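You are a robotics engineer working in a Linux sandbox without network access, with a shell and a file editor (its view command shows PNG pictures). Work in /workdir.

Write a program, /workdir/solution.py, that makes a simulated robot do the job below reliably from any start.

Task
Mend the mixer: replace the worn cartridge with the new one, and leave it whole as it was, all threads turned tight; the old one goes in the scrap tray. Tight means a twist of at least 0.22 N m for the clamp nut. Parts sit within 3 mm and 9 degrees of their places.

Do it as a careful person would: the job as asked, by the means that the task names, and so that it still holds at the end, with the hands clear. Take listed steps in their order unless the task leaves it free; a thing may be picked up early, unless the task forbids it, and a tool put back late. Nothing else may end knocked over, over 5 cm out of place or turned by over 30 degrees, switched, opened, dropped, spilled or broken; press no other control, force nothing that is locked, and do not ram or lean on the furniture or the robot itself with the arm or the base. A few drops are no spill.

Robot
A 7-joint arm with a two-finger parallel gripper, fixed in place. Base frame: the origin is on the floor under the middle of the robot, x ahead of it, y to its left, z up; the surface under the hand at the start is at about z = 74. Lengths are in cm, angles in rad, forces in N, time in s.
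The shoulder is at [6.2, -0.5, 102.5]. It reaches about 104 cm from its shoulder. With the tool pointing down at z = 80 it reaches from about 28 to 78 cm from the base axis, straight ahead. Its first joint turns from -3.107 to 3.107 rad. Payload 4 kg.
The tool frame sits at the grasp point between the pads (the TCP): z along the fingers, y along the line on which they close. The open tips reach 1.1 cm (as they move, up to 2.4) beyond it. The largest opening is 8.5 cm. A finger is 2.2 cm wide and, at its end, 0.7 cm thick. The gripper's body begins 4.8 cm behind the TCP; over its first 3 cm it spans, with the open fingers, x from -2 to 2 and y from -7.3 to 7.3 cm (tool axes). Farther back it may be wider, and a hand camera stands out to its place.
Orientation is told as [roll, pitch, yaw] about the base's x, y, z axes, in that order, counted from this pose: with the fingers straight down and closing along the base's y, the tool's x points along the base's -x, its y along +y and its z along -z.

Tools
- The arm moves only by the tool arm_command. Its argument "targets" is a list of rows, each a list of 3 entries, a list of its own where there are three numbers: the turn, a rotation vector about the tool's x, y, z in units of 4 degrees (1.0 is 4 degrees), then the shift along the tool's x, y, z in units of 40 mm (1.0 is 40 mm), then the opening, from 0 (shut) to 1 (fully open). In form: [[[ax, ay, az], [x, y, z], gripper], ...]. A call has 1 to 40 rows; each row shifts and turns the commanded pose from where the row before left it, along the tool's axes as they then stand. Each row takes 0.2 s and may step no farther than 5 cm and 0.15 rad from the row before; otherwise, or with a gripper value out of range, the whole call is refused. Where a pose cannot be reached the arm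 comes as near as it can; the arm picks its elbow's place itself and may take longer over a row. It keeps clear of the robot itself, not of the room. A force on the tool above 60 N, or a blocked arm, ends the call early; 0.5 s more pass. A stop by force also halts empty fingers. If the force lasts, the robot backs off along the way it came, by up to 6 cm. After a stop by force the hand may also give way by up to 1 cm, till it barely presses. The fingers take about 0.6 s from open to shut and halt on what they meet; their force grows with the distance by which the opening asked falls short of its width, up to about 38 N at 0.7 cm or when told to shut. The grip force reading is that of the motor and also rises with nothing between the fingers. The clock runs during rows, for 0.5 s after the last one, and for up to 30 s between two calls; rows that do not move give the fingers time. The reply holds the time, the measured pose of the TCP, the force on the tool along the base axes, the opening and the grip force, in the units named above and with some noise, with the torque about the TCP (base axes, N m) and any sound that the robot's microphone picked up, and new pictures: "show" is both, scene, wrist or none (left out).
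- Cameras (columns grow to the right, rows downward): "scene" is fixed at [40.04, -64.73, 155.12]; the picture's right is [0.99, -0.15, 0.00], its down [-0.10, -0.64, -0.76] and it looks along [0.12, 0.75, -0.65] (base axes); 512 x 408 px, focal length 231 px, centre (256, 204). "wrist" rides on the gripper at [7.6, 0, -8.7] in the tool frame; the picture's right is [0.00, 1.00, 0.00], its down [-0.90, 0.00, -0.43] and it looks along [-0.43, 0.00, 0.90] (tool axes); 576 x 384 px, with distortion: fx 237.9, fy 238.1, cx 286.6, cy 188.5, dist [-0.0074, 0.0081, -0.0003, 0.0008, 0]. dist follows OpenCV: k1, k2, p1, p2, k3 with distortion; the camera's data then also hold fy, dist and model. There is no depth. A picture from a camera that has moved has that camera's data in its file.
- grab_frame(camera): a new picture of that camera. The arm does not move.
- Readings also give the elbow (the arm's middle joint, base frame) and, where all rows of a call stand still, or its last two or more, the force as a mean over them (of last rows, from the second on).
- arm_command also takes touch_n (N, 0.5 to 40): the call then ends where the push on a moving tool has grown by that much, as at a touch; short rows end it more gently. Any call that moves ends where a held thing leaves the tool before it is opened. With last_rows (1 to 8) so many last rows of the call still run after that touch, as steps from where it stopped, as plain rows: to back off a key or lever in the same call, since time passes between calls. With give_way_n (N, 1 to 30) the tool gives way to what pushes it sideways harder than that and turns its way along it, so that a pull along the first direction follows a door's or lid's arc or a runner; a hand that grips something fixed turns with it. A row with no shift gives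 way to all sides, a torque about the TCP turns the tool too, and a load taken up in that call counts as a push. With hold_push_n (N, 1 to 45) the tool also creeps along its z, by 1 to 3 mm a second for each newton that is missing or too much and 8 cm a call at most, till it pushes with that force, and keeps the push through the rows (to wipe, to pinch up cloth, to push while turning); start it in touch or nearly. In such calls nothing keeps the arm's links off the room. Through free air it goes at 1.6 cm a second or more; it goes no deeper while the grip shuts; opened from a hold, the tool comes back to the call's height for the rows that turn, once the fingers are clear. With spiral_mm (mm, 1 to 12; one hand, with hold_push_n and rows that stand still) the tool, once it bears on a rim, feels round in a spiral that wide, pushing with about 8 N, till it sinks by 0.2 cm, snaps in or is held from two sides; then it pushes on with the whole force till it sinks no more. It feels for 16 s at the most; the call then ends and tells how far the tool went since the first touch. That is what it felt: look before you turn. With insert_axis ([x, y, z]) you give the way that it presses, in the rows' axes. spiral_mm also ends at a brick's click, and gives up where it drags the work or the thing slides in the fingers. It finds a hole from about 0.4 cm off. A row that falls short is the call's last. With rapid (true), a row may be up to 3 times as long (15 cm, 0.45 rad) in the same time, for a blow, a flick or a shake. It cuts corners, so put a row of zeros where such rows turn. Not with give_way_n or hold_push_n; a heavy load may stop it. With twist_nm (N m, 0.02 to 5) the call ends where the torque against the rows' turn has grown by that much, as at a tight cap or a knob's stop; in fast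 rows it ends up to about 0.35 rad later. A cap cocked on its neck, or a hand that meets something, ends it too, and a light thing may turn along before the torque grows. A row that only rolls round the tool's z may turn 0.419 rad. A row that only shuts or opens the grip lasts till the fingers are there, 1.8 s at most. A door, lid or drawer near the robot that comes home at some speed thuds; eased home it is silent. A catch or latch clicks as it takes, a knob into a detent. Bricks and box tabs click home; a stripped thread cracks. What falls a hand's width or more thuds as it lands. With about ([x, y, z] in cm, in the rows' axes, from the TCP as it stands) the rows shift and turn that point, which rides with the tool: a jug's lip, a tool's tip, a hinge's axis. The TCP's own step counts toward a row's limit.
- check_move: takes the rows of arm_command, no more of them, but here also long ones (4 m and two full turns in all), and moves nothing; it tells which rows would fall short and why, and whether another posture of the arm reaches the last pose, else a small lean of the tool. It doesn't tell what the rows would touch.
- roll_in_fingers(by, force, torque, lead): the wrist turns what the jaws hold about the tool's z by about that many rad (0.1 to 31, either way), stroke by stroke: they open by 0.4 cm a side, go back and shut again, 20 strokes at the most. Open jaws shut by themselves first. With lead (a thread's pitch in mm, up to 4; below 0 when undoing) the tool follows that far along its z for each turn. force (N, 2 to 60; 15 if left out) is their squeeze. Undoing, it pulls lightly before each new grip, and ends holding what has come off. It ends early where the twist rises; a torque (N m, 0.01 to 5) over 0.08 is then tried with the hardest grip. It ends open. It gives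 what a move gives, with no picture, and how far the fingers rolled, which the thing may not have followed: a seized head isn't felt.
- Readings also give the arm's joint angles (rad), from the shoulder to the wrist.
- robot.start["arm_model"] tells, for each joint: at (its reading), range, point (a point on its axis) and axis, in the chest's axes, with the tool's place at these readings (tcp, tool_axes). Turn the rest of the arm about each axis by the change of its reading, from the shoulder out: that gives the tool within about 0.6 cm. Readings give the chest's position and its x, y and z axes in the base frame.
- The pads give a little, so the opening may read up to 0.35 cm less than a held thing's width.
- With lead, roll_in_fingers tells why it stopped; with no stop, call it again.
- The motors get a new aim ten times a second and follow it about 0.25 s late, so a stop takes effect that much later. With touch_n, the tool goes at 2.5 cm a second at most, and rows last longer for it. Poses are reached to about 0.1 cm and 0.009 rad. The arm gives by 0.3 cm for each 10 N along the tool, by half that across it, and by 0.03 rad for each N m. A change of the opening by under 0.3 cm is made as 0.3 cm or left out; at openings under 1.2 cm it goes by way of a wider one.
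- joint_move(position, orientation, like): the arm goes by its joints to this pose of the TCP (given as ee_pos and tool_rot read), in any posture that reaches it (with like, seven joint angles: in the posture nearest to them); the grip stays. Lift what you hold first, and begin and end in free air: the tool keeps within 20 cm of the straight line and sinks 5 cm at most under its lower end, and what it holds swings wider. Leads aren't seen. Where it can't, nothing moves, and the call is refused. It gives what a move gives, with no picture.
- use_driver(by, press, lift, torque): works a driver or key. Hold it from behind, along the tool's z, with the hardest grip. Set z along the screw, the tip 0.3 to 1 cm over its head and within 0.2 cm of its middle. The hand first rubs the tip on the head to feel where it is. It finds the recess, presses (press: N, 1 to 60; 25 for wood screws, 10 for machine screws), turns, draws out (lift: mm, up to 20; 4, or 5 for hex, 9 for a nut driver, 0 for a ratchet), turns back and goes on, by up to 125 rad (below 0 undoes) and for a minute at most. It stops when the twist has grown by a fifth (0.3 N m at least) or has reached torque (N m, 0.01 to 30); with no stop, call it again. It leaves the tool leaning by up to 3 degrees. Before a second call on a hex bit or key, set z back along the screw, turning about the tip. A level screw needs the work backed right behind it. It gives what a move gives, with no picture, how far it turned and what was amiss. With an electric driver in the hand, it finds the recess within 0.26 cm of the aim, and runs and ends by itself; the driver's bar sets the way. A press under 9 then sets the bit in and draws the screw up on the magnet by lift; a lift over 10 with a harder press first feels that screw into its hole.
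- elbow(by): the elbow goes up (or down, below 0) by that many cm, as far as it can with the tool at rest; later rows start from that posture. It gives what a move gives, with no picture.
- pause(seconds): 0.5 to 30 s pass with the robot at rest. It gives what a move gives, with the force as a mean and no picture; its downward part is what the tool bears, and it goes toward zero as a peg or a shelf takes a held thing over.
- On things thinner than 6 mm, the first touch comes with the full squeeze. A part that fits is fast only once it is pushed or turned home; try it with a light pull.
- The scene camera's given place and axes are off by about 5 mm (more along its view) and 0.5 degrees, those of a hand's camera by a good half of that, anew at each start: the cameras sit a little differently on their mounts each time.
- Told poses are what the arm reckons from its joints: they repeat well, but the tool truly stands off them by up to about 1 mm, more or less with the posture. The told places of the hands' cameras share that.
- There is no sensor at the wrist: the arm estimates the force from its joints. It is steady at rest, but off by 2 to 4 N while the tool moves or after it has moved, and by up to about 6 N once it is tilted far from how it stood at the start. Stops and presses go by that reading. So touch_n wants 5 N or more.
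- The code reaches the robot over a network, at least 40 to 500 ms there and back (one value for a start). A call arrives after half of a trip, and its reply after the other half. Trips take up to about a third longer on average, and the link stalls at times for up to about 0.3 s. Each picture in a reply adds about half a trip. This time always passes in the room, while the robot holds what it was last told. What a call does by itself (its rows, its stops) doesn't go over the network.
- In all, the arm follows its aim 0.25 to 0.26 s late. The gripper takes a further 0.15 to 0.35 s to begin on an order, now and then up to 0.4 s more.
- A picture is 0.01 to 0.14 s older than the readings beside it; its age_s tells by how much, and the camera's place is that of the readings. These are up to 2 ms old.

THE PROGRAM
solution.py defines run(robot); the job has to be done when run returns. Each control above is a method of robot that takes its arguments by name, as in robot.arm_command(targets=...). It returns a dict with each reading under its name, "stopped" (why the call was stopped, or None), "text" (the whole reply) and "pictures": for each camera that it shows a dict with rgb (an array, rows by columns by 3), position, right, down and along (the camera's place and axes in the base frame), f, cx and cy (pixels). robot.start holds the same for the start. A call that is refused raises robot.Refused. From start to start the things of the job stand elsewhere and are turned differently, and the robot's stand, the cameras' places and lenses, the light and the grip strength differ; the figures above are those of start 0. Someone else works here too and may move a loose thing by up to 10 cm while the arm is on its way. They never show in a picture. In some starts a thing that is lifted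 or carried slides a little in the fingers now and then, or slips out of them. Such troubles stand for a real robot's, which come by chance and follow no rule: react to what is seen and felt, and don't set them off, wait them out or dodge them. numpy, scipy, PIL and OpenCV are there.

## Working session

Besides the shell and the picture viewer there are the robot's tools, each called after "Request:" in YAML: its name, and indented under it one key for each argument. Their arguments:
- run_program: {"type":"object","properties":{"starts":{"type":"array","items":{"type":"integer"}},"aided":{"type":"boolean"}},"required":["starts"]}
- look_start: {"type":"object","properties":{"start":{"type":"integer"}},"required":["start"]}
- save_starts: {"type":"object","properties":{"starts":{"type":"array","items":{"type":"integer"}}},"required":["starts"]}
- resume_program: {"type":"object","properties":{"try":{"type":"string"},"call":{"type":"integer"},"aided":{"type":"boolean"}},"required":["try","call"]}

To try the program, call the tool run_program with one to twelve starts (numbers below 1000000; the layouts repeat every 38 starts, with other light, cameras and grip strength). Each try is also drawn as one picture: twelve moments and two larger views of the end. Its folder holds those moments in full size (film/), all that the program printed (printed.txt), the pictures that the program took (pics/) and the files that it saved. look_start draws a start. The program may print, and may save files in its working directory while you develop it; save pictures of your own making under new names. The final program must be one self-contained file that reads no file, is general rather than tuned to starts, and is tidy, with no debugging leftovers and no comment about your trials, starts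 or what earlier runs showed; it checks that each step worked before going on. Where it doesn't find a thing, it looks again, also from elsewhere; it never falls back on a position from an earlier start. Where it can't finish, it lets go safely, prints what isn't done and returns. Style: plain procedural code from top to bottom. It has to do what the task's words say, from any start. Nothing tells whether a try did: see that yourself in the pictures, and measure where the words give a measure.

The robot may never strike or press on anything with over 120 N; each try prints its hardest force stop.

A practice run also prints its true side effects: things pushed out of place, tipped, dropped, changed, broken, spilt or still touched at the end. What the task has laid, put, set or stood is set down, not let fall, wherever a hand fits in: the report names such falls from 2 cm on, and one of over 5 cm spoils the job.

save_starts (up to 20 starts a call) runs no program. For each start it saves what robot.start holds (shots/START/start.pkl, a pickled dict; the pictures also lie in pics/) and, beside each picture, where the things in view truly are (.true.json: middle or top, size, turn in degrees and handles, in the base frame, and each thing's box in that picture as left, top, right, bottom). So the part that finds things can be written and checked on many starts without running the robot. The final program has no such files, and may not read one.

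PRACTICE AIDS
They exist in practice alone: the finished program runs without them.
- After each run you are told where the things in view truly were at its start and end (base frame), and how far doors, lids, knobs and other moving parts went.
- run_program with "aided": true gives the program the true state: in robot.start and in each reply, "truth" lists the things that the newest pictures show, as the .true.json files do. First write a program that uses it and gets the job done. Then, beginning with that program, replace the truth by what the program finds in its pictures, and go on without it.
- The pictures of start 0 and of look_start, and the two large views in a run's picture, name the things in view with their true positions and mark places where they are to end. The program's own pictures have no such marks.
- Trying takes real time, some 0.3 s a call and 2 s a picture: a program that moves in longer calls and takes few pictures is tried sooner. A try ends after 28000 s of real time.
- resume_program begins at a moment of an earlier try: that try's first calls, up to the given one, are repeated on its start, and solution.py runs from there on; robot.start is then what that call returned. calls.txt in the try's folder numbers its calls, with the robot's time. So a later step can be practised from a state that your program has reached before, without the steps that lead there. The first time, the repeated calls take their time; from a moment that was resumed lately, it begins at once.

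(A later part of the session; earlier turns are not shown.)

```bash
cd /workdir && cat src/p2_vision.py src/p4_plan.py
```

```text
# ---------------------------------------------------------------- pictures

def prepared(picture, fingers_from=228):
    """A picture with its camera's pose, a colour class for each pixel and tones for finding edges."""
    rgb = picture['rgb'].astype(np.float32)
    smooth = cv2.GaussianBlur(rgb, (0, 0), 0.7)
    red, green, blue = np.moveaxis(smooth, 2, 0)
    greenish = (green > 1.02 * red) & (green > 1.08 * blue) & (green > 50)
    table = np.median(smooth[greenish], axis=0) if greenish.any() else np.float32([100, 100, 100])
    light = np.log(smooth / table + 0.04)
    redness, blueness = light[..., 0] - light[..., 1], light[..., 2] - light[..., 1]
    nearest = np.argmin([1.7 * (redness - r) ** 2 + (blueness - b) ** 2 for _, r, b in HUES], axis=0)
    colours = np.uint8([hue[0] for hue in HUES])[nearest]
    colours[(colours == SLATE) & (light[..., 1] > 0)] = PALE
    colours[(colours == PALE) & (cv2.dilate(np.uint8(colours == RED), np.ones((5, 5))) > 0)] = GREEN    # blurred edges
    colours[fingers_from:] = UNSEEN     # the fingers fill the lower part of the hand camera's view
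    pose = np.eye(4)
    pose[:3] = np.column_stack([picture[key] for key in ('right', 'down', 'along', 'position')])
    tones = rgb * (130 / table[1]) @ np.float32([[0.35, 1.5, 0], [0.45, -1.5, -1], [0.2, 0, 1]])
    return dict(picture, pose=pose, colours=colours, tones=tones)


def eye_of(view):
    return (view['pose'] @ state.mount)[:3, 3]


def project(view, points):
    """Pixels of points in the base frame."""
    seen = apply(inv(view['pose'] @ state.mount), points)
    x, y = np.moveaxis(seen[..., :2] / np.maximum(seen[..., 2:], 0.01), -1, 0)
    k1, k2, p1, p2, k3 = view.get('dist', np.zeros(5))
    r2 = np.minimum(x * x + y * y, 4)
    swell = 1 + r2 * (k1 + r2 * (k2 + r2 * k3))
    x, y = (x * swell + 2 * p1 * x * y + p2 * (r2 + 2 * x * x),
            y * swell + 2 * p2 * x * y + p1 * (r2 + 2 * y * y))
    return np.stack([view['f'] * x + view['cx'], view.get('fy', view['f']) * y + view['cy']], axis=-1)


def sample(image, pixels, outside=0, how=cv2.INTER_NEAREST):
    pixels = np.clip(pixels, -9, 9999).astype(np.float32)
    return cv2.remap(image, pixels, None, how, borderValue=outside)


def table_grid(centre, half, cell):
    steps = np.arange(-round(half / cell), round(half / cell) + 1) * cell
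    x, y = np.meshgrid(centre[0] + steps, centre[1] + steps)
    return np.dstack([x, y, TABLE + 0 * x])


def fill(image, pixels, value):
    """Fills the convex hull of some pixels and gives the hull's corners by their numbers."""
    hull = cv2.convexHull(pixels.astype(np.float32), returnPoints=False)[:, 0]
    cv2.fillConvexPoly(image, np.round(np.clip(pixels[hull], -9999, 9999) * 16).astype(np.int32), value, shift=4)
    return hull


def far_to_near(shape, pose, eye):
    """The pieces in the order of painting. A round hole shows from both ends of the part."""
    eye = apply(inv(pose), eye)
    end_on = abs(unit(eye)[2]) > 0.85
    return sorted(shape, key=lambda piece: 0 if end_on and piece[0] == HOLE and len(piece[1]) > 4
                  else -norm(piece[1].mean(axis=0) - eye))


def match(view, shape, poses, radius, cell=0.2):
    """Slides each pose over the table, up to `radius`, and gives (score, pose) where the colours agree best."""
    eye, corners = eye_of(view), corners_of(shape)

    def shadow(points):
        return (eye + (points - eye) * (eye[2] - TABLE) / (eye[2] - points[:, 2:]))[:, :2]

    shadows = shadow(np.vstack([apply(pose, corners) for pose in poses]))
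    centre = (shadows.min(axis=0) + shadows.max(axis=0)) / 2
    half, reach = round((abs(shadows - centre).max() + 1.5) / cell), round(radius / cell)
    plan = sample(view['colours'], project(view, table_grid(centre, (half + reach) * cell, cell)), UNSEEN)
    best = -1, poses[0]
    for pose in poses:
        pieces = far_to_near(shape, pose, eye)
        label = np.zeros((2 * half + 1, 2 * half + 1), np.uint8)
        for number, (_, points) in enumerate(pieces, 1):
            fill(label, (shadow(apply(pose, points)) - centre) / cell + half, number)
        gap = cv2.distanceTransform(np.uint8(label == 0), cv2.DIST_L2, 3) * cell
        areas = [(GREEN, (gap > 0.2) & (gap < 1.2))]
        areas += [(colour, label == number) for number, (colour, _) in enumerate(pieces, 1) if colour < HOLE]
        stamps = {}
        for colour, area in areas:
            stamps[colour] = stamps.get(colour, 0) + np.float32(area / np.sqrt(max(area.sum(), 1)))
        scores = np.prod([cv2.matchTemplate(np.float32(plan == colour), stamp, cv2.TM_CCORR) / max(stamp.sum(), 1e-6)
                          for colour, stamp in stamps.items()], axis=0)
        _, score, _, spot = cv2.minMaxLoc(cv2.GaussianBlur(scores, (0, 0), 0.7))
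        if score > best[0]:
            nearer = (eye[2] - apply(pose, corners)[:, 2].mean()) / (eye[2] - TABLE)
            best = score, shifted(pose, [*(np.subtract(spot, reach) * cell * nearer), 0])
    return best


def outline(view, shape, pose):
    """Points on the edges that a shape shows in a view (in its own frame), and their normals in the picture."""
    pieces = far_to_near(shape, pose, eye_of(view))
    label = np.zeros(view['colours'].shape, np.uint8)
    found = []
    for number, (_, corners) in enumerate(pieces, 1):
        pixels = project(view, apply(pose, corners))
        hull = fill(label, pixels, number)
        hull = np.append(hull, hull[0])
        length = np.append(0, np.cumsum(norm(np.diff(pixels[hull], axis=0), axis=1)))
        along = np.arange(0, min(length[-1], 1500), 1.5)
        points = np.column_stack([np.interp(along, length, values) for values in corners[hull].T])
        side = np.diff(pixels[hull], axis=0)[np.searchsorted(length, along, 'right') - 1]
        found.append((points, side[:, ::-1] * [1, -1] / norm(side, axis=1, keepdims=True), number + 0 * along))
    points, normals, own = (np.concatenate(values) for values in zip(*found))
    own, pixels = own.astype(int), project(view, apply(pose, points))
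    inside, outside = (sample(label, (pixels + step * normals)[None], 255)[0] for step in (-1.5, 1.5))
    colours = np.full(256, GREEN)
    colours[1:len(pieces) + 1] = [colour for colour, _ in pieces]
    shown = (inside == own) & (outside < own) & (colours[outside] != colours[own]) & (colours[own] != OTHER)
    return points[shown], normals[shown]


def edge_slopes(view, pixels, normals):
    """How sharply the picture changes across edge points."""
    ahead, behind = (sample(view['tones'], pixels + step * normals[:, None], 0, cv2.INTER_CUBIC) for step in (1, -1))
    return norm(ahead - behind, axis=2)


def nearest_edges(view, pixels, normals, reach, slide):
    """For points of an outline, the nearest edge in the picture and a weight for its clearness.

    With `slide`, the outline as a whole is first slid by up to so many pixels to where it fits best.
    """
    if slide:
        shifts = np.mgrid[-slide:slide + 1, -slide:slide + 1].reshape(2, -1).T
        fits = np.minimum(edge_slopes(view, pixels[:, None] + shifts, normals), 50).sum(axis=0)
        pixels = pixels + shifts[fits.argmax()]
    steps = np.arange(-reach - 0.25, reach + 0.3, 0.25)
    slopes = edge_slopes(view, pixels[:, None] + normals[:, None] * steps[:, None], normals)
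    before, here, after, steps = slopes[:, :-2], slopes[:, 1:-1], slopes[:, 2:], steps[1:-1]
    merit = np.where((here >= before) & (here > after), np.sqrt(here) * np.exp(-0.5 * (steps / reach) ** 2), 0)
    peak = np.arange(len(pixels)), merit.argmax(axis=1)
    bend = np.maximum(2 * here[peak] - before[peak] - after[peak], 1e-3)
    offsets = steps[peak[1]] + np.clip(0.125 * (after[peak] - before[peak]) / bend, -0.2, 0.2)
    return pixels + offsets[:, None] * normals, np.clip((here[peak] - 4) / 20, 0, 1) * (merit[peak] > 0)


def fit(views, shape, pose, spread, slide=0, calibrate=False):
    """Moves a shape till its outline lies on the edges in the views; gives the share that does, and the pose.

    `spread` is how far the pose may be off: turns about and shifts along the base's x, y and z.
    With `calibrate`, the camera's error on its mount is fitted too and kept.
    """
    spread, mount = np.append(spread, [0.004] * 3 + [0.3] * 3 if calibrate else []), state.mount

    def posed(guess):
        change = guess * spread
        if calibrate:
            state.mount = mount @ rigid(change[6:9], change[9:])
        return rigid(change[:3], pose[:3, 3] + change[3:6]) @ shifted(pose, -pose[:3, 3])

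    def misses(guess):
        moved = posed(guess)
        return np.concatenate([((project(view, apply(moved, points)) - edges) * normals).sum(axis=1)
                               for view, points, normals, edges, _ in found])

    guess = np.zeros(len(spread))
    for reach in (3.5, 2.5, 2, 1.5, 1.5):
        moved, found = posed(guess), []
        for view in views:
            points, normals = outline(view, shape, moved)
            if len(points):
                pixels = project(view, apply(moved, points))
                found.append((view, points, normals, *nearest_edges(view, pixels, normals, reach, slide)))
        if not found:
            return 0, pose
        miss, clearness = misses(guess), np.concatenate([entry[-1] for entry in found])
        slopes = np.column_stack([misses(guess + 1e-3 * step) - miss for step in np.eye(len(guess))]) / 1e-3
        step, weights, slide = 0 * guess, clearness / 4, 0
        for _ in range(8):
            step = -np.linalg.solve(slopes.T @ (slopes * weights[:, None]) + np.eye(len(guess)),
                                    slopes.T @ (weights * miss) + guess)
            weights = clearness / 4 / (1 + ((miss + slopes @ step) / (0.35 * reach)) ** 2) ** 2
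        guess = guess + step
    return np.mean(clearness * (abs(misses(guess)) < 1)), posed(guess)


# ---------------------------------------------------------------- the map of the table, and plans

def things():
    """Name, shape and pose of all that stands on the table."""
    return [('mixer', MIXER, state.mixer)] + [(name, PARTS[name].shape, pose) for name, pose in state.poses.items()]


def seat_of(name):
    return shifted(state.mixer, PARTS[name].seat * UP)


def middle_of(name, pose):
    return apply(pose, corners_of(PARTS[name].shape)).mean(axis=0)


def cells(points):
    return (points[..., :2] - state.mixer[:2, 3] + MAP_HALF) / MAP_CELL


def read_map(grid, points):
    columns, rows = np.clip(np.round(cells(points)).astype(int), 0, len(grid) - 1).T
    return grid[rows, columns]


def distances(mask):
    """How far each cell of a mask is from its edge, in cells."""
    return cv2.distanceTransform(np.uint8(mask), cv2.DIST_L2, 5)


def height_map(without=None):
    """How high things stand on each cell. What has never shown as bare table is taken to rise steeply."""
    solids = [(name, apply(pose, corners)) for name, shape, pose in things() for _, corners in shape]
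    known = np.uint8(state.bare)
    for _, points in solids:
        fill(known, cells(points), 1)
    heights = np.clip(2 * (distances(known == 0) * MAP_CELL - 0.7), 0, 27)
    for name, points in sorted(solids, key=lambda solid: solid[1][:, 2].max()):
        if name != without:
            fill(heights, cells(points), float(points[:, 2].max() - TABLE))
    return cv2.dilate(heights, np.ones((3, 3)))


def tray_margin(place):
    """How far inside the tray's walls a place is."""
    if 'scrap tray' not in state.poses:
        return -np.inf
    return min([5.1, 6.1] - abs(apply(inv(state.poses['scrap tray']), place)[:2]))


def grounded(place):
    """The point under a place on the table, the tray's floor or the mixer's plate."""
    on_plate = max(abs(apply(inv(state.mixer), place)[:2] + [0.5, 0])) < 5
    return np.array([place[0], place[1], TABLE + PLATE_TOP * on_plate + TRAY_FLOOR * (tray_margin(place) > 0)])


def hand_points(width):
    """Points on the hand, in the tool's frame, as it closes on or opens from that width."""
    half = clearing(width) / 2
    sections = [(fingertips(width), 1.1, width / 2, half + 0.7), (-1.3, 1.1, half, half + 1.5),
                (-3, 1.4, half, half + 3), (-4.8, 2, 0, 5.6 + 0.4 * half), (-7.8, 2, 0, 7.3)]
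    fingers = [(x, side * y, z) for z, wide, inner, outer in sections for side in (-1, 1)
               for x in (-wide, 0, wide) for y in np.linspace(inner, outer, 4)]
    camera = list(product((5, 7.6, 10.3), (-2.5, 0, 2.5), (-7.6, -11)))
    wrist = drum((4, -7.8), (4.6, -12), (4.6, -17), (4.8, -22), (4.8, -28))[::3]
    return np.vstack([fingers, camera, wrist])


def clearance(tool, hand, heights):
    points = apply(tool, hand)
    return min(points[:, 2] - TABLE - read_map(heights, points))


def grips(way, pose, tilts, heights):
    """The poses of the tool that grip a part, each with the part's pose as that grip sees it."""
    centre, tips = apply(pose, way.centre), hand_points(way.width)[:24]
    for spin, flip, tilt in product(turns(way.spins), (0, np.pi), tilts):
        spun = pose @ rigid(spin * UP)
        across = spun[:3, :3] @ way.across
        tool = drawn_back(hand_at(centre, np.arctan2(-across[0], across[1]) + flip, tilt), way.depth)
        tool = shifted(tool, max(0, 0.2 - clearance(tool, tips, heights)) * UP)
        deep_enough = apply(tool, tips)[:, 2].min() < centre[2] - 0.25
        if deep_enough and all(norm(tool - failed) > 0.3 for failed in state.failed):
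            yield tool, pose if way.then is None else spun


def on_table(name, up):
    """Poses in which a part can be put down with room round it, each with a cost."""
    shape, room = PARTS[name].shape, distances(height_map(name) == 0) * MAP_CELL
    spots = table_grid(state.mixer[:3, 3], 42, 3).reshape(-1, 3)
    costs = norm(spots - state.mixer[:3, 3], axis=1) / 20 - np.minimum(read_map(room, spots), 8) / 3 \
        + np.maximum(abs(norm((spots - SHOULDER)[:, :2], axis=1) - 54) - 10, 0) / 5
    goals = []
    for spot in np.argsort(costs)[:40]:
        for turn, pose in enumerate(resting(shape, up, spots[spot], heading(state.mixer) + turns(12))):
            if read_map(room, apply(pose, corners_of(shape))).min() > 2.5:
                goals.append((costs[spot] - costs.min() + 0.4 * (turn > 0), pose))
    return goals


def in_tray(name, up):
    """Poses in which a part can be put into the scrap tray, each with a cost."""
    shape, middle = PARTS[name].shape, state.poses['scrap tray'][:3, 3]
    return [(norm(spot - middle) / 2, pose) for spot in table_grid(middle, 3, 1.5).reshape(-1, 3)
            for pose in resting(shape, up, grounded(spot), heading(state.mixer) + turns(12))
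            if min(map(tray_margin, apply(pose, corners_of(shape)[::6]))) > 1]


def best_goal(goals, held, hand, heights):
    """(cost, pose) of the goal that is easiest to get to with a part held like this; the cost may be infinite."""
    tools = [pose @ inv(held) for _, pose in goals]
    costs = [cost + strain(tool) for (cost, _), tool in zip(goals, tools)]
    for index in np.argsort(costs):
        if heights is None or all(clearance(drawn_back(tools[index], by), hand, heights) > 0.05
                                  for by in (0, DRAW_BACK / 2, DRAW_BACK)):
            return costs[index], goals[index][1]
    return np.inf, None


def plan(name, way, pose, goals, mounting=False):
    """The easiest grip on a part that can take it to one of the goals, or None."""
    tilts = [0] if mounting else np.radians([0, 12, -12, 24, -24, 35, -35, 45, -45, 55, -55])
    hand, heights = hand_points(way.width), height_map(name)
    least, best = np.inf, None
    for tool, seen in sorted(grips(way, pose, tilts, heights), key=lambda grip: strain(grip[0])):
        if strain(tool) < least and clearance(tool, hand, heights) > 0.05:
            cost, goal = best_goal(goals, inv(tool) @ seen, hand, None if mounting else heights)
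            if strain(tool) + cost < least:
                least, best = strain(tool) + cost, SimpleNamespace(tool=tool, pose=seen, goal=goal)
    return best


def plan_onward(name, way, pose):
    """The plan that takes a part to where it belongs, or turns it toward upright first; or None."""
    if name == 'worn cartridge':
        return plan(name, way, pose, in_tray(name, way.up))
    if way.then is not None:
        return plan(name, way, pose, on_table(name, way.then))
    return plan(name, way, pose, [(0, seat_of(name))], mounting=True)


def plan_shift(name, way, pose):
    """The plan that takes a part, as it lies, to a place and heading from which it can go onward; or None."""
    goals = on_table(name, way.up)
    while (choice := plan(name, way, pose, goals)) and not plan_onward(name, way, choice.goal):
        goals = [(cost, goal) for cost, goal in goals if norm((goal - choice.goal) / [1, 1, 1, 15]) > 0.6]
    return choice


def plan_push(name, pose):
    """The tool's poses for a push with the shut fingers that gives a part most room, or None."""
    points, hand, heights = apply(pose, corners_of(PARTS[name].shape)), hand_points(0), height_map(name)
    middle, room = points.mean(axis=0), distances(heights == 0)
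    for toward in sorted(map(level, turns(12)), key=lambda toward: -read_map(room, points + 5 * toward).min()):
        behind = max((middle - points) @ toward) + 2
        for tilt, yaw in product((0, 0.35, -0.35), turns(12)):
            tool = drawn_back(hand_at([*middle[:2], TABLE + 0.6], yaw, tilt), fingertips(0))
            path = [shifted(tool, along * toward) for along in np.linspace(-behind, 3, 5)]
            if all(strain(tool) < np.inf and clearance(tool, hand, heights) > 0.05 for tool in path):
                return path
    return None
```

```bash
cd /workdir && cat src/p5_look.py dev/x_slip.py; ls runs | tail -30
```

```text
# ---------------------------------------------------------------- looking for things

def snap():
    view = prepared(state.robot.grab_frame(camera='wrist')['pictures']['wrist'])
    log_view(view)  #DEV
    return view


def map_colours(view):
    return sample(view['colours'], project(view, table_grid(state.mixer[:3, 3], MAP_HALF, MAP_CELL)), UNSEEN)


def note_bare(view):
    state.bare |= cv2.morphologyEx(np.uint8(map_colours(view) == GREEN), cv2.MORPH_OPEN, np.ones((3, 3))) > 0


def look(name):
    """A view in which all known things but this one, and all that is much larger than a part, count as table."""
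    view = snap()
    note_bare(view)
    colours, known = view['colours'], things()
    if state.load:
        known.append((None, PARTS[state.load.name].shape, measured() @ state.load.held))
    for colour, points in [(colour, apply(pose, corners)) for other, shape, pose in known if other != name
                           for colour, corners in shape]:
        if apply(inv(view['pose']), points)[:, 2].min() > 1:
            area = np.zeros_like(colours)
            fill(area, project(view, points), 1)
            area = cv2.dilate(area, np.ones((5, 5))) > 0
            colours[area & (colours == colour if colour in (SLATE, RED) else colours != UNSEEN)] = GREEN
    radius = 4.5 * view['f'] / (eye_of(view)[2] - TABLE)
    bulk = distances(distances(~np.isin(colours, (GREEN, RED))) < radius) < radius + 3
    colours[bulk & (colours != GREEN)] = UNSEEN
    return view


def look_from(name, place, height, yaw, pitch=0.0):
    """Looks from over a place, or from as near to it as reach and room allow."""
    tool, heights = within_reach(hand_at([place[0], place[1], TABLE + height], yaw, pitch)), height_map()
    while reach_of(tool[:3, 3]) > 40 and clearance(tool, hand_points(6), heights) < 0.5:
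        tool = shifted(tool, -level(bearing(place)))
    travel(tool, 8.5)
    return look(name)


def identify(views, name, place, axis):
    """How a part lies that is near a place in the views: its way, its pose and the merit of the fit.

    A part that was laid on its side with its axis along `axis` is taken not to have swapped ends.
    """
    part, sights = PARTS[name], []
    for way in part.rests:
        headings, pose = heading(state.mixer) + turns(1 if way.spins == 12 else 36), rigid(shift=place)
        for radius, cell in ((7, 0.25), (1, 0.1)):
            poses = [pose for pose in resting(part.shape, way.up, grounded(pose[:3, 3]), headings)
                     if pose[:2, 2] @ axis > -0.6]
            _, pose = max((match(view, part.shape, poses, radius, cell) for view in views), key=itemgetter(0))
        share, pose = fit(views, part.shape, pose, ON_TABLE)
        colour = max(0, *(match(view, part.shape, [pose], 0.1, 0.1)[0] for view in views))
        sights.append(SimpleNamespace(way=way, pose=pose, merit=share * np.sqrt(colour), views=views))
        log('   way', np.round(way.up, 1), round(share, 2), round(colour, 2), np.round(pose[:2, 3], 2))  #DEV
    return max(sights, key=lambda sight: sight.merit)


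def inspect(name, place, axis):
    """Looks at a place from straight above and from one side, and again if the part is off the middle."""
    for _ in range(3):
        out = bearing(place)
        side = 1.5 * np.sign(out - bearing(state.mixer[:3, 3]))
        views = [look_from(name, place - 7.6 * level(out), TRAVEL, out + np.pi),
                 look_from(name, place, TRAVEL, out + np.pi + side)]
        sight = identify(views, name, place, axis)
        middle = middle_of(name, sight.pose)
        if sight.merit < 0.1 or norm((middle - place)[:2]) < 3:
            break
        place = middle
    return sight


def likely_places(name, last):
    """Where a part was last, and then the patches of its colour that show in one wide view after another."""
    if last is not None:
        yield middle_of(name, last)
    grid = table_grid(state.mixer[:3, 3], MAP_HALF, MAP_CELL)
    for swing, out in ((0, 50), (0, 36), (-0.45, 50), (0.45, 50), (0, 62), (-0.8, 40), (0.8, 40)):
        toward = bearing(state.mixer[:3, 3]) + swing
        view = look_from(name, SHOULDER + out * level(toward), 34, toward + np.pi, 0.2)
        count, _, sizes, middles = cv2.connectedComponentsWithStats(
            np.uint8(map_colours(view) == PARTS[name].shape[0][0]))
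        for patch in sorted(range(1, count), key=lambda patch: -sizes[patch, 4])[:3]:
            place = grid[round(middles[patch, 1]), round(middles[patch, 0])]
            if sizes[patch, 4] * MAP_CELL ** 2 > 3 and 22 < reach_of(place) < 90:
                yield place + (eye_of(view) - place) * 1.5 / (eye_of(view) - place)[2]


def find(name):
    """Looks for a part on the table; gives how it lies, or None."""
    last, tried = state.poses.pop(name, None), []
    for place in likely_places(name, last):
        if all(norm((place - other)[:2]) > 3 for other in tried):
            tried.append(place)
            sight = inspect(name, place, np.zeros(2) if last is None else last[:2, 2])
            log_sight(name, sight)  #DEV
            if sight.merit > 0.3:
                state.poses[name] = sight.pose
                return sight
    return None


def survey_mixer(shape, stations):
    """Fits the mixer's pose and the camera's place on its mount to views from several sides."""
    views = []
    for turn, height, back in stations:
        yaw = bearing(state.mixer[:3, 3]) + np.pi + turn
        move(within_reach(hand_at(state.mixer[:3, 3] + back * level(yaw) + height * UP, yaw)))
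        views.append(snap())
    _, pose = fit(views, shape, state.mixer, ON_TABLE, slide=7, calibrate=True)
    share, state.mixer = fit(views, shape, pose, ON_TABLE, calibrate=True)
    log_mixer(share)  #DEV
    return share, views


def find_mixer(_):
    """Looks for the mixer's base plate from high up, first toward the red tray of the start's pictures."""
    starts = [prepared(state.robot.start['pictures'][camera], row) for camera, row in (('scene', 999), ('wrist', 228))]
    disc = drum((5.7, 0), (5.7, 1))
    _, tray = max((match(view, [(RED, disc)], [rigid(shift=(40, 0, TABLE))], 110, 1) for view in starts),
                  key=itemgetter(0))
    for swing in (0.2, -0.3, 0.7, -0.8, 1.2):
        toward = bearing(tray[:3, 3]) + swing
        tool = hand_at([*(SHOULDER + 48 * level(toward))[:2], TABLE + 35], toward + np.pi, 0.3)
        try:
            note(state.robot.joint_move(position=list(tool[:3, 3]), orientation=[0, 0.3, wrap(toward + np.pi)],
                                        like=[toward, 0.4, 0, 1.3, 0, 1.3, 0]))
        except state.robot.Refused:
            move(tool)
        views = [snap()]
        score, pose = match(views[0], [(SLATE, disc)], [rigid(shift=(*eye_of(views[0])[:2], TABLE))], 45, 0.5)
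        log('plate', round(score, 2), np.round(pose[:2, 3], 1))  #DEV
        for height, least in ((30, 0.1), (22, 0.15)):
            toward, out = bearing(pose[:3, 3]), reach_of(pose[:3, 3])
            if score > least and 35 < out < 80:
                move(hand_at([*(SHOULDER + min(out - 7.6, 62) * level(toward))[:2], TABLE + height], toward + np.pi))
                views.append(snap())
                score, pose = match(views[-1], MIXER, resting(MIXER, UP, pose[:3, 3], turns(72)), 7, 0.25)
                log('mixer', round(score, 2), np.round(pose[:2, 3], 1), round(heading(pose), 2))  #DEV
        if score < 0.25 or len(views) < 3:
            continue
        state.mixer = pose
        share, near = survey_mixer(MIXER, [(0, 20, 7.6), (1.6, 20, 7.6), (1.6, 19, 0), (0, 19, 0),
                                           (-1.6, 19, 0), (-1.6, 20, 7.6)])
        if share > 0.25:
            state.bare = np.zeros(map_colours(views[0]).shape, bool)
            for view in views + near:
                note_bare(view)
            return True
        state.mount = np.eye(4)
    raise Setback('the mixer is not in sight')


# experiment: the hand lets go at random points of its carries
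_command=command
def command(steps, aim, **options):
    if not hasattr(DEV,'rng'):
        DEV.rng=np.random.default_rng(int(abs(state.robot.start['ee_pos'][1])*100)+SEED); DEV.drops={}; DEV.loads=False
    load=state.load
    length=sum(norm(s[:3,3]) for s in steps)
    if load and DEV.drops.get(load.name,0)<2 and len(steps)>1 and DEV.rng.random()<length/170:
        DEV.drops[load.name]=DEV.drops.get(load.name,0)+1
        k=DEV.rng.integers(1,len(steps))
        rows=[[list(np.degrees(turn_of(s))/4),list(s[:3,3]/4),(0 if i<k else min(load.width+1.2,8.5))/8.5] for i,s in enumerate(steps[:k+2] if aim[2,3]>state.aim[2,3]-1 else steps[:k]+[np.eye(4)]*2)]
        note(state.robot.arm_command(targets=rows,**options))
        note(state.robot.pause(seconds=3))
        state.opening=min(load.width+1.2,8.5)
        log('DROP',load.name,np.round(np.array(state.reading['ee_pos'])-state.mixer[:3,3],1),'w',state.reading['width'])
        state.load=None
        raise Setback(f'the {load.name} was let go (test)')
    return _command(steps, aim, **options)
SEED=1
019_start3
019_start33
019_start35
019_start5
019_start6
019_start8
020_start10
020_start11
020_start13
020_start14
020_start15
020_start16
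020_start17
020_start18
020_start22
020_start7
020_start8
020_start9
021_start17
021_start18
021_start19
021_start23
021_start24
021_start26
021_start27
021_start28
021_start29
021_start30
021_start31
021_start9
```

```bash
cd /workdir && grep -n "turn_nut\|SETBACK\|felt top" runs/021_start26/log.txt | cut -c1-420 | head -30; grep -n "roll_in" runs/021_start26/calls.txt | head
```

```text
53:SETBACK the lever was let go (test)
77:SETBACK the trim dome was let go (test)
134:      . turn_nut<take_off t 276.6 p [72.44, 9.04, 86.44] [-0.009, 0.004, -0.005] F [0.6, 0.1, -0.3] w 7.07 j [-0.   1.1 -0.5  0.7  0.5  1.4  2.8]  ['fingers rolled: -12.566', 'strokes: 5']
135:      . turn_nut<take_off t 361.7 p [72.48, 8.98, 86.81] [0.0, -0.007, -2.822] F [0.9, 0.6, -1.3] w 7.07 j [ 0.1  1.  -0.   0.7  0.   1.4  0.2] it turns too hard, or the strokes slip, at about 1.05 N m ['fingers rolled: -9.721', 'strokes: 7']
137:SETBACK the clamp nut has not come off its thread
157:   felt top clamp nut 0 0.65
159:SETBACK the clamp nut is not in sight
164:      . turn_nut<take_off t 463.6 p [72.53, 9.02, 86.79] [0.004, -0.006, -2.711] F [1.3, 1.1, -0.3] w 7.07 j [ 0.1  1.1 -0.1  0.7  0.1  1.4  0.2] it turns too hard, or the strokes slip, at about 1.06 N m ['fingers rolled: -3.368', 'strokes: 6']
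166:SETBACK the clamp nut has not come off its thread
186:   felt top clamp nut 0 0.67
188:SETBACK the clamp nut is not in sight
193:      . turn_nut<take_off t 565.5 p [72.52, 9.01, 86.96] [0.004, 0.005, -2.464] F [-0.4, -0.2, -0.8] w 7.07 j [ 0.1  1.  -0.2  0.7  0.2  1.4  0.5] it turns too hard, or the strokes slip, at about 1.05 N m ['fingers rolled: -3.368', 'strokes: 6']
195:SETBACK the clamp nut has not come off its thread
215:   felt top clamp nut 0 0.66
217:SETBACK the clamp nut is not in sight
222:      . turn_nut<take_off t 670.3 p [72.51, 9.02, 86.9] [0.005, 0.009, -2.454] F [-0.6, 1.6, -2.6] w 7.07 j [ 0.   1.  -0.3  0.7  0.2  1.4  0.5] it turns too hard, or the strokes slip, at about 1.04 N m ['fingers rolled: -3.613', 'strokes: 6']
224:SETBACK the clamp nut has not come off its thread
244:   felt top clamp nut 0 0.67
246:SETBACK the clamp nut is not in sight
251:      . turn_nut<take_off t 773.0 p [72.53, 9.02, 86.9] [0.0, -0.002, -2.465] F [1.5, -0.6, -1.8] w 7.18 j [ 0.   1.1 -0.3  0.7  0.3  1.4  0.4] it turns too hard, or the strokes slip, at about 1.05 N m ['fingers rolled: -3.613', 'strokes: 6']
253:SETBACK the clamp nut has not come off its thread
273:   felt top clamp nut 0 0.66
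275:SETBACK the clamp nut is not in sight
105:105 276.6 s roll_in_fingers
106:106 361.7 s roll_in_fingers
132:132 463.6 s roll_in_fingers
158:158 565.5 s roll_in_fingers
184:184 670.3 s roll_in_fingers
210:210 773.0 s roll_in_fingers
```

```bash
cd /workdir && sed -n 126,137p runs/021_start26/log.txt | cut -c1-300; ls runs/021_start26 | grep -v pkl; cat runs/021_start26/printed.txt | tail -5; echo; grep -h "turn_nut<take_off" runs/019_*/log.txt runs/02*/log.txt | cut -c1-330 | awk '{print}' | sed 's/ j \[[^]]*\]//' | head -80
```

```text
      . picture 36 look_from-inspect
   way [0. 0. 1.] 0.97 0.95 [54.49 -3.06]
   way [1. 0. 0.] 0.3 0.56 [54.31 -2.26]
SIGHT limit ring merit 0.95 up [0. 0. 1.] [54.49 -3.06] err [-0.01  0.04 -0.02] yaw err -0.1 true tilt 0
      . travel<take_off t 206.4 p [72.51, 9.02, 93.51] [0.006, -0.006, 3.138] F [0.8, 0.8, -1.7] w 7.1 j [ 0.1  1.  -0.1  0.6  0.1  1.6 -0.2]  
      . lower<grasp t 208.6 p [72.45, 9.01, 90.06] [-0.002, 0.005, 3.136] F [0.3, -0.9, -2.0] w 7.1 j [ 0.1  1.  -0.1  0.7  0.1  1.4 -0.2]  
      . lower<grasp t 212.5 p [72.51, 9.0, 86.11] [-0.003, -0.002, 3.136] F [-1.6, -1.7, -2.1] w 7.1 j [ 0.1  1.1 -0.1  0.7  0.1  1.4 -0.2]  
      . grasp<take_off t 214.5 p [72.48, 9.0, 86.08] [-0.003, -0.004, 3.136] F [-1.0, -1.6, -2.0] w 4.81 j [ 0.1  1.1 -0.1  0.7  0.1  1.4 -0.2]  
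      . turn_nut<take_off t 276.6 p [72.44, 9.04, 86.44] [-0.009, 0.004, -0.005] F [0.6, 0.1, -0.3] w 7.07 j [-0.   1.1 -0.5  0.7  0.5  1.4  2.8]  ['fingers rolled: -12.566', 'strokes: 5']
      . turn_nut<take_off t 361.7 p [72.48, 8.98, 86.81] [0.0, -0.007, -2.822] F [0.9, 0.6, -1.3] w 7.07 j [ 0.1  1.  -0.   0.7  0.   1.4  0.2] it turns too hard, or the strokes slip, at about 1.05 N m ['fingers rolled: -9.721', 'strokes: 7']
      . let_go<take_off t 362.8 p [72.48, 8.98, 86.81] [0.0, -0.007, -2.822] F [1.0, 0.6, -1.4] w 7.07 j [ 0.1  1.  -0.   0.7  0.   1.4  0.2]  
SETBACK the clamp nut has not come off its thread
calls.txt
film
film.png
log.txt
pics
printed.txt
solution.py
Setback: the clamp nut has not come off its thread.
Setback: the clamp nut is not in sight.
Setback: the clamp nut has not come off its thread.
Setback: the clamp nut is not in sight.
Not done: unscrew the clamp nut, scrap the worn cartridge, fit the new cartridge, tighten the clamp nut, fit the limit ring, fit the trim dome, fit the lever.

      . turn_nut<take_off t 282.8 p [67.53, 9.03, 86.57] [0.005, 0.002, 0.166] F [2.4, 1.2, -1.5] w 7.08  ['fingers rolled: -12.741', 'strokes: 5']
      . turn_nut<take_off t 319.5 p [67.56, 8.99, 87.35] [0.002, 0.004, 0.167] F [1.7, 0.9, -0.1] w 4.8 it has come off its thread and is still held ['fingers rolled: -6.283', 'strokes: 3']
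      . turn_nut<take_off t 273.5 p [72.5, -0.97, 86.55] [-0.004, -0.003, -0.176] F [-1.7, -2.0, -0.4] w 7.12  ['fingers rolled: -12.392', 'strokes: 5']
      . turn_nut<take_off t 327.3 p [72.48, -1.0, 87.36] [0.009, -0.007, -0.183] F [-0.5, 0.3, -2.0] w 4.8 it has come off its thread and is still held ['fingers rolled: -9.425', 'strokes: 4']
      . turn_nut<take_off t 260.5 p [67.45, 9.01, 86.49] [-0.016, -0.002, 0.175] F [-0.1, -2.2, -1.7] w 7.08  ['fingers rolled: -12.741', 'strokes: 5']
      . turn_nut<take_off t 297.8 p [67.52, 9.01, 87.24] [-0.009, -0.002, 0.176] F [0.0, -2.0, -2.6] w 4.8 it has come off its thread and is still held ['fingers rolled: -6.283', 'strokes: 3']
      . turn_nut<take_off t 312.1 p [18.98, -57.48, 86.57] [-0.002, 0.0, -1.223] F [1.1, -0.7, 1.5] w 7.11  ['fingers rolled: -12.915', 'strokes: 5']
      . turn_nut<take_off t 348.9 p [18.99, -57.53, 87.27] [-0.002, 0.0, -1.217] F [1.9, -1.0, -1.2] w 4.8 it has come off its thread and is still held ['fingers rolled: -6.283', 'strokes: 3']
      . turn_nut<take_off t 293.1 p [62.41, 4.0, 86.73] [0.012, -0.007, 0.182] F [1.2, 0.9, -2.9] w 7.08  ['fingers rolled: -12.741', 'strokes: 5']
      . turn_nut<take_off t 330.4 p [62.48, 4.02, 87.57] [0.005, -0.01, 0.182] F [0.8, -0.4, -2.8] w 4.79 it has come off its thread and is still held ['fingers rolled: -6.283', 'strokes: 3']
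      . turn_nut<take_off t 266.6 p [62.57, 9.06, 86.5] [-0.016, -0.003, 0.344] F [1.5, 0.8, -2.2] w 7.07  ['fingers rolled: -12.915', 'strokes: 5']
      . turn_nut<take_off t 303.0 p [62.5, 8.97, 87.25] [-0.003, -0.01, 0.344] F [2.4, -0.1, -2.7] w 4.79 it has come off its thread and is still held ['fingers rolled: -6.283', 'strokes: 3']
      . turn_nut<take_off t 274.1 p [67.48, 4.03, 86.62] [0.009, -0.008, 0.182] F [-0.2, 0.1, 1.7] w 7.1  ['fingers rolled: -12.741', 'strokes: 5']
      . turn_nut<take_off t 327.4 p [67.45, 4.07, 87.42] [-0.002, 0.002, 0.014] F [0.2, 1.5, -0.9] w 4.79 it has come off its thread and is still held ['fingers rolled: -9.25', 'strokes: 4']
      . turn_nut<take_off t 258.7 p [72.45, -1.01, 86.39] [0.009, 0.007, -0.182] F [0.3, 0.8, -1.5] w 7.08  ['fingers rolled: -12.392', 'strokes: 5']
      . turn_nut<take_off t 313.7 p [72.56, -1.05, 87.2] [0.007, 0.007, -0.178] F [1.5, 1.6, -2.9] w 4.8 it has come off its thread and is still held ['fingers rolled: -9.425', 'strokes: 4']
      . turn_nut<take_off t 257.1 p [62.42, 18.97, 86.68] [-0.002, -0.002, 0.348] F [1.1, 1.4, 1.9] w 7.1  ['fingers rolled: -12.915', 'strokes: 5']
      . turn_nut<take_off t 310.5 p [62.38, 18.9, 87.6] [0.005, -0.005, 0.337] F [0.0, 0.5, 2.0] w 4.79 it has come off its thread and is still held ['fingers rolled: -9.425', 'strokes: 4']
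      . turn_nut<take_off t 274.4 p [62.49, 4.04, 86.51] [0.012, 0.0, 0.168] F [0.5, -0.1, 0.7] w 7.08  ['fingers rolled: -12.741', 'strokes: 5']
      . turn_nut<take_off t 310.9 p [62.59, 3.98, 87.33] [0.005, 0.004, 0.171] F [-1.3, -1.3, 0.0] w 4.8 it has come off its thread and is still held ['fingers rolled: -6.283', 'strokes: 3']
      . turn_nut<take_off t 436.5 p [72.55, 4.04, 86.57] [-0.003, 0.0, 0.003] F [-1.6, -1.0, 2.0] w 7.08  ['fingers rolled: -12.566', 'strokes: 5']
      . turn_nut<take_off t 490.6 p [72.55, 3.99, 87.34] [0.007, -0.01, -0.162] F [0.1, -0.9, -0.1] w 4.8 it has come off its thread and is still held ['fingers rolled: -9.25', 'strokes: 4']
      . turn_nut<take_off t 285.8 p [62.45, 14.04, 86.56] [0.002, -0.004, 0.337] F [1.8, -1.8, -0.9] w 7.1  ['fingers rolled: -12.915', 'strokes: 5']
      . turn_nut<take_off t 322.5 p [62.44, 14.0, 87.24] [0.0, 0.002, 0.33] F [0.7, -1.4, -2.0] w 4.79 it has come off its thread and is still held ['fingers rolled: -6.283', 'strokes: 3']
      . turn_nut<take_off t 296.6 p [62.44, -0.96, 86.77] [-0.009, 0.003, 0.176] F [-0.4, -0.3, 1.4] w 7.08  ['fingers rolled: -12.741', 'strokes: 5']
      . turn_nut<take_off t 333.1 p [62.46, -0.91, 87.6] [-0.002, 0.004, 0.176] F [0.9, -0.2, 0.5] w 4.8 it has come off its thread and is still held ['fingers rolled: -6.283', 'strokes: 3']
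      . turn_nut<take_off t 259.1 p [62.51, 4.05, 86.5] [-0.016, -0.002, 0.176] F [0.2, -0.3, 0.2] w 7.07  ['fingers rolled: -12.741', 'strokes: 5']
      . turn_nut<take_off t 295.2 p [62.52, 3.97, 87.21] [-0.009, -0.002, 0.176] F [-0.7, 0.2, 0.8] w 4.79 it has come off its thread and is still held ['fingers rolled: -6.283', 'strokes: 3']
      . turn_nut<take_off t 259.9 p [67.54, 3.96, 86.43] [0.001, -0.004, 0.002] F [-0.4, 0.3, -1.0] w 7.08  ['fingers rolled: -12.566', 'strokes: 5']
      . turn_nut<take_off t 312.3 p [67.53, 3.99, 87.19] [-0.003, -0.002, 0.0] F [-2.1, 2.6, -1.2] w 4.8 it has come off its thread and is still held ['fingers rolled: -9.425', 'strokes: 4']
      . turn_nut<take_off t 283.1 p [67.46, 19.07, 86.56] [-0.014, -0.003, 0.171] F [0.6, -0.3, -0.2] w 7.07  ['fingers rolled: -15.882', 'strokes: 6']
      . turn_nut<take_off t 302.7 p [67.47, 19.02, 87.18] [-0.012, -0.005, 0.171] F [0.4, 0.6, -1.2] w 4.79 it has come off its thread and is still held ['fingers rolled: -3.142', 'strokes: 2']
      . turn_nut<take_off t 552.2 p [67.44, 18.91, 86.28] [0.0, 0.004, -2.108] F [0.7, 1.4, -0.5] w 7.07 it turns too hard, or the strokes slip, at about 0.94 N m ['fingers rolled: -3.718', 'strokes: 6']
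      . turn_nut<take_off t 609.1 p [67.45, 19.01, 86.56] [-0.009, -0.002, 0.354] F [1.1, 0.5, -1.2] w 4.76 it has come off its thread and is still held ['fingers rolled: -3.508', 'strokes: 3']
      . turn_nut<take_off t 253.9 p [67.51, 3.98, 86.48] [0.0, -0.004, 0.181] F [-0.1, -1.5, -0.4] w 7.07  ['fingers rolled: -12.741', 'strokes: 5']
      . turn_nut<take_off t 307.0 p [67.5, 4.06, 87.2] [-0.003, 0.0, 0.003] F [-1.7, -0.6, -1.5] w 4.8 it has come off its thread and is still held ['fingers rolled: -9.25', 'strokes: 4']
      . turn_nut<take_off t 250.2 p [62.49, 4.05, 86.55] [-0.005, 0.007, 0.346] F [0.5, -0.7, 0.4] w 7.07  ['fingers rolled: -12.915', 'strokes: 5']
      . turn_nut<take_off t 286.2 p [62.4, 3.96, 87.27] [0.009, 0.005, 0.176] F [1.1, -0.8, 0.8] w 4.79 it has come off its thread and is still held ['fingers rolled: -6.109', 'strokes: 3']
      . turn_nut<take_off t 272.6 p [72.47, 18.9, 86.48] [-0.009, 0.011, -0.012] F [0.5, -1.4, -0.7] w 7.07  ['fingers rolled: -12.566', 'strokes: 5']
      . turn_nut<take_off t 325.8 p [72.54, 18.96, 87.29] [-0.002, 0.007, -0.012] F [0.7, -2.2, -0.3] w 4.79 it has come off its thread and is still held ['fingers rolled: -9.425', 'strokes: 4']
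      . turn_nut<take_off t 307.0 p [72.56, 4.09, 86.45] [-0.005, -0.014, -0.011] F [-1.9, -0.2, 1.8] w 7.07  ['fingers rolled: -12.566', 'strokes: 5']
      . turn_nut<take_off t 361.6 p [72.5, 4.11, 87.23] [-0.004, -0.014, -0.185] F [-0.4, -0.5, 0.0] w 4.8 it has come off its thread and is still held ['fingers rolled: -9.25', 'strokes: 4']
      . turn_nut<take_off t 248.6 p [72.5, 19.01, 86.31] [0.004, -0.015, -0.005] F [-1.3, 0.9, 2.9] w 7.08  ['fingers rolled: -12.566', 'strokes: 5']
      . turn_nut<take_off t 302.3 p [72.48, 19.01, 87.1] [0.012, -0.016, -0.009] F [0.6, 0.6, 1.9] w 4.8 it has come off its thread and is still held ['fingers rolled: -9.425', 'strokes: 4']
      . turn_nut<take_off t 370.8 p [72.56, 18.96, 86.6] [0.007, 0.0, 0.002] F [0.5, 0.4, 2.0] w 4.8 it has come off its thread and is still held ['fingers rolled: -3.159', 'strokes: 3']
      . turn_nut<take_off t 270.1 p [62.46, 3.99, 86.59] [-0.002, 0.0, 0.176] F [0.5, -1.6, 1.4] w 7.08  ['fingers rolled: -12.741', 'strokes: 5']
      . turn_nut<take_off t 306.6 p [62.46, 3.95, 87.34] [0.006, -0.003, 0.173] F [0.2, -1.5, -0.4] w 4.8 it has come off its thread and is still held ['fingers rolled: -6.283', 'strokes: 3']
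      . turn_nut<take_off t 258.6 p [67.45, 4.0, 86.6] [-0.011, 0.002, 0.002] F [-0.2, -1.6, -1.3] w 7.07  ['fingers rolled: -12.566', 'strokes: 5']
      . turn_nut<take_off t 312.8 p [67.49, 4.03, 87.36] [-0.01, 0.002, 0.009] F [-0.3, -0.1, -0.9] w 4.8 it has come off its thread and is still held ['fingers rolled: -9.425', 'strokes: 4']
      . turn_nut<take_off t 256.5 p [62.51, 4.05, 86.46] [-0.009, 0.0, 0.176] F [-0.5, -0.4, 0.5] w 7.07  ['fingers rolled: -12.741', 'strokes: 5']
      . turn_nut<take_off t 293.4 p [62.45, 4.05, 87.21] [0.002, -0.002, 0.174] F [0.8, 0.5, 0.6] w 4.79 it has come off its thread and is still held ['fingers rolled: -6.283', 'strokes: 3']
      . turn_nut<take_off t 270.5 p [67.47, 3.96, 86.67] [0.007, 0.012, 0.014] F [1.3, -0.4, -2.6] w 7.07  ['fingers rolled: -15.708', 'strokes: 6']
      . turn_nut<take_off t 307.3 p [67.4, 3.9, 87.38] [0.0, 0.012, 0.014] F [0.6, 0.2, -3.8] w 4.79 it has come off its thread and is still held ['fingers rolled: -6.283', 'strokes: 3']
      . turn_nut<take_off t 259.9 p [72.51, 9.02, 86.56] [0.007, -0.009, 0.002] F [-1.1, -0.3, -2.6] w 7.07  ['fingers rolled: -12.566', 'strokes: 5']
      . turn_nut<take_off t 312.6 p [72.49, 9.01, 87.33] [-0.004, -0.012, 0.003] F [-1.0, 0.0, -1.9] w 4.79 it has come off its thread and is still held ['fingers rolled: -9.425', 'strokes: 4']
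      . turn_nut<take_off t 412.0 p [67.5, -0.99, 86.45] [0.0, -0.009, -0.002] F [-0.6, -2.3, 0.6] w 7.07  ['fingers rolled: -12.566', 'strokes: 5']
      . turn_nut<take_off t 465.9 p [67.48, -1.07, 87.22] [0.009, -0.016, -0.004] F [-0.3, -0.7, 1.0] w 4.81 it has come off its thread and is still held ['fingers rolled: -9.425', 'strokes: 4']
      . turn_nut<take_off t 276.6 p [72.44, 9.04, 86.44] [-0.009, 0.004, -0.005] F [0.6, 0.1, -0.3] w 7.07  ['fingers rolled: -12.566', 'strokes: 5']
      . turn_nut<take_off t 361.7 p [72.48, 8.98, 86.81] [0.0, -0.007, -2.822] F [0.9, 0.6, -1.3] w 7.07 it turns too hard, or the strokes slip, at about 1.05 N m ['fingers rolled: -9.721', 'strokes: 7']
      . turn_nut<take_off t 463.6 p [72.53, 9.02, 86.79] [0.004, -0.006, -2.711] F [1.3, 1.1, -0.3] w 7.07 it turns too hard, or the strokes slip, at about 1.06 N m ['fingers rolled: -3.368', 'strokes: 6']
      . turn_nut<take_off t 565.5 p [72.52, 9.01, 86.96] [0.004, 0.005, -2.464] F [-0.4, -0.2, -0.8] w 7.07 it turns too hard, or the strokes slip, at about 1.05 N m ['fingers rolled: -3.368', 'strokes: 6']
      . turn_nut<take_off t 670.3 p [72.51, 9.02, 86.9] [0.005, 0.009, -2.454] F [-0.6, 1.6, -2.6] w 7.07 it turns too hard, or the strokes slip, at about 1.04 N m ['fingers rolled: -3.613', 'strokes: 6']
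      . turn_nut<take_off t 773.0 p [72.53, 9.02, 86.9] [0.0, -0.002, -2.465] F [1.5, -0.6, -1.8] w 7.18 it turns too hard, or the strokes slip, at about 1.05 N m ['fingers rolled: -3.613', 'strokes: 6']
      . turn_nut<take_off t 259.7 p [62.49, 14.03, 86.48] [-0.016, 0.0, 0.347] F [0.1, -0.5, -0.6] w 7.09  ['fingers rolled: -12.915', 'strokes: 5']
      . turn_nut<take_off t 296.2 p [62.49, 13.99, 87.29] [-0.009, -0.002, 0.351] F [0.0, 0.0, -1.2] w 4.81 it has come off its thread and is still held ['fingers rolled: -6.283', 'strokes: 3']
      . turn_nut<take_off t 282.3 p [67.51, 4.05, 86.68] [-0.01, 0.004, 0.176] F [1.7, -2.8, 0.8] w 7.13  ['fingers rolled: -15.882', 'strokes: 6']
      . turn_nut<take_off t 318.6 p [67.51, 4.0, 87.4] [0.004, 0.003, 0.002] F [-0.9, 0.8, -2.5] w 4.8 it has come off its thread and is still held ['fingers rolled: -6.109', 'strokes: 3']
      . turn_nut<take_off t 571.5 p [67.48, 4.02, 86.92] [0.002, 0.002, -2.489] F [-0.7, -1.9, 0.0] w 7.08 it turns too hard, or the strokes slip, at about 0.91 N m ['fingers rolled: -3.334', 'strokes: 6']
      . turn_nut<take_off t 669.5 p [67.55, 4.03, 86.98] [0.002, 0.002, -2.492] F [-1.8, -0.2, 0.7] w 7.15 it turns too hard, or the strokes slip, at about 0.96 N m ['fingers rolled: -3.334', 'strokes: 6']
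      . turn_nut<take_off t 766.4 p [67.5, 4.06, 86.97] [0.003, 0.0, -2.32] F [-1.0, -1.5, -0.1] w 7.15 it turns too hard, or the strokes slip, at about 0.94 N m ['fingers rolled: -3.368', 'strokes: 6']
      . turn_nut<take_off t 865.1 p [67.49, 4.06, 86.93] [0.003, -0.005, -2.325] F [0.3, -1.9, -0.2] w 7.08 it turns too hard, or the strokes slip, at about 0.92 N m ['fingers rolled: -3.368', 'strokes: 6']
      . turn_nut<take_off t 276.6 p [67.56, -0.97, 86.57] [0.002, -0.005, 0.007] F [1.2, 0.2, 0.7] w 7.1  ['fingers rolled: -15.708', 'strokes: 6']
      . turn_nut<take_off t 312.7 p [67.47, -0.91, 87.28] [0.005, -0.005, 0.002] F [1.8, 0.0, -0.1] w 4.8 it has come off its thread and is still held ['fingers rolled: -6.283', 'strokes: 3']
      . turn_nut<take_off t 256.4 p [62.48, 14.02, 86.56] [0.002, 0.002, 0.34] F [-2.3, 0.9, -0.3] w 7.08  ['fingers rolled: -12.915', 'strokes: 5']
      . turn_nut<take_off t 292.6 p [62.59, 14.06, 87.32] [-0.005, 0.005, 0.335] F [-0.7, 1.9, 1.6] w 4.8 it has come off its thread and is still held ['fingers rolled: -6.283', 'strokes: 3']
      . turn_nut<take_off t 259.2 p [62.49, 4.01, 86.55] [-0.005, 0.012, 0.181] F [0.4, -1.4, -1.0] w 7.08  ['fingers rolled: -12.741', 'strokes: 5']
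      . turn_nut<take_off t 295.7 p [62.5, 4.02, 87.32] [0.001, 0.005, 0.185] F [-0.4, -1.2, -0.5] w 4.8 it has come off its thread and is still held ['fingers rolled: -6.283', 'strokes: 3']
```

```bash
cd /workdir && sed -n 100,110p runs/021_start26/calls.txt; cp solution.py /tmp/sol_keep.py; cat > solution.py <<'EOF'
import numpy as np
def run(robot):
    def show(tag,r): print(tag,r['time_s'],r['ee_pos'],r['tool_rot'],'F',r['wrist_force'],'T',r['wrist_torque'],'w',r['width'],r['stopped'])
    show('start',robot.start)
    r=robot.grab_frame(camera='wrist'); print([t for t in r.get('truth') or [] if 'nut' in t['name'] or 'worn' in t['name']])
    r=robot.arm_command(targets=[[[0,0,0],[0,0,0],0]]*3); show('shut',r)
    for i in range(8):
        r=robot.arm_command(targets=[[[0,0,0],[0,0,-0.05],0]]+[[[0,0,0],[0,0,0],0]]*3); show('pull',r)
        if abs(r['wrist_force'][2])>25: break
    r=robot.grab_frame(camera='wrist'); print([t for t in r.get('truth') or [] if 'nut' in t['name'] or 'worn' in t['name']])
EOF
```

```text
100 203.1 s grab_frame
101 206.4 s arm_command
102 208.6 s arm_command
103 212.5 s arm_command
104 214.5 s arm_command
105 276.6 s roll_in_fingers
106 361.7 s roll_in_fingers
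107 362.8 s arm_command
108 364.3 s arm_command
109 366.8 s arm_command
110 367.0 s grab_frame
```

Request:
resume_program:
  try: "021_start26"
  call: 107
  aided: true

```text
start 26: the program ran to its end; ended at 378 s after 11 calls; force stops 0; side effects: mx nut is still touched; picture: runs/022_start26/film.png
truly, at the start (base frame, cm): new cartridge middle [63.1, 4.8, 77.9], turned -141.0 degrees; mixer lever middle [69.7, 9.0, 88.6], turned -90.0 degrees; trim dome middle [72.5, 9.0, 85.2], turned -90.0 degrees; scrap tray top [73.4, -15.8, 74.4], turned 143.0 degrees
truly, at the end (base frame, cm): new cartridge middle [63.1, 4.8, 77.9], turned -141.0 degrees; limit ring middle [54.5, -3.1, 74.5], turned -90.0 degrees; mixer lever middle [57.9, 21.1, 75.8], turned -90.0 degrees; clamp nut middle [72.5, 9.0, 86.7], turned 89.0 degrees; trim dome middle [67.0, -6.2, 75.7], turned -89.0 degrees; worn cartridge middle [72.6, 9.0, 84.9], turned -90.0 degrees; scrap tray top [73.4, -15.8, 74.4], turned 143.0 degrees; mixer leaflet middle [100.3, 11.7, 87.3], turned -77.0 degrees; scrap tray middle [73.4, -15.8, 75.5], turned 143.0 degrees
start 362.8 [72.49, 9.0, 86.78] [0.0, -0.007, -2.822] F [1.0, 0.6, -1.4] T [0.13, 0.21, 0.13] w 7.07 None
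[{'name': 'clamp nut', 'centre': [72.5, 9.0, 85.0], 'size': [4.8, 4.8, 1.7], 'yaw': 89.0, 'tilt': 0, 'foot_top_z': [84.2, 85.9]}, {'name': 'worn cartridge', 'centre': [72.6, 9.0, 84.9], 'size': [3.5, 3.8, 7.8], 'yaw': -90.0, 'tilt': 0, 'foot_top_z': [81.0, 88.8]}]
shut 365.0 [72.49, 9.0, 86.79] [0.0, -0.006, -2.822] F [1.1, 0.6, -1.3] T [0.12, 0.2, 0.12] w 4.81 None
pull 366.6 [72.48, 9.0, 87.02] [0.0, -0.006, -2.822] F [1.3, 0.4, -1.3] T [0.21, 0.25, 0.18] w 4.81 None
pull 368.1 [72.5, 9.01, 87.2] [0.0, -0.006, -2.822] F [0.8, 1.0, -1.3] T [0.12, 0.09, 0.06] w 4.81 None
pull 369.6 [72.49, 9.0, 87.38] [0.0, -0.006, -2.822] F [0.1, 0.9, -1.2] T [0.13, -0.05, 0.15] w 4.81 None
pull 371.1 [72.49, 9.0, 87.55] [0.0, -0.007, -2.822] F [-0.2, 0.6, -1.7] T [0.15, -0.11, 0.17] w 4.81 None
pull 372.6 [72.48, 9.0, 87.82] [0.0, -0.007, -2.822] F [0.1, 1.4, -1.5] T [-0.03, -0.04, 0.14] w 4.81 None
pull 374.1 [72.48, 9.0, 87.97] [0.0, -0.007, -2.822] F [-0.2, 2.2, -1.7] T [-0.13, -0.04, 0.07] w 4.81 None
pull 375.6 [72.49, 9.01, 88.14] [0.0, -0.007, -2.822] F [0.0, 1.7, -1.4] T [0.05, -0.01, 0.15] w 4.81 None
pull 377.1 [72.47, 9.01, 88.39] [0.0, -0.007, -2.822] F [-0.9, 2.2, -1.8] T [-0.04, -0.17, 0.12] w 4.81 None
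[{'name': 'clamp nut', 'centre': [72.5, 9.0, 86.7], 'size': [4.8, 4.8, 1.7], 'yaw': 89.0, 'tilt': 0, 'foot_top_z': [85.8, 87.5]}, {'name': 'worn cartridge', 'centre': [72.6, 9.0, 84.9], 'size': [3.5, 3.8, 7.8], 'yaw': -90.0, 'tilt': 0, 'foot_top_z': [81.0, 88.8]}]
```

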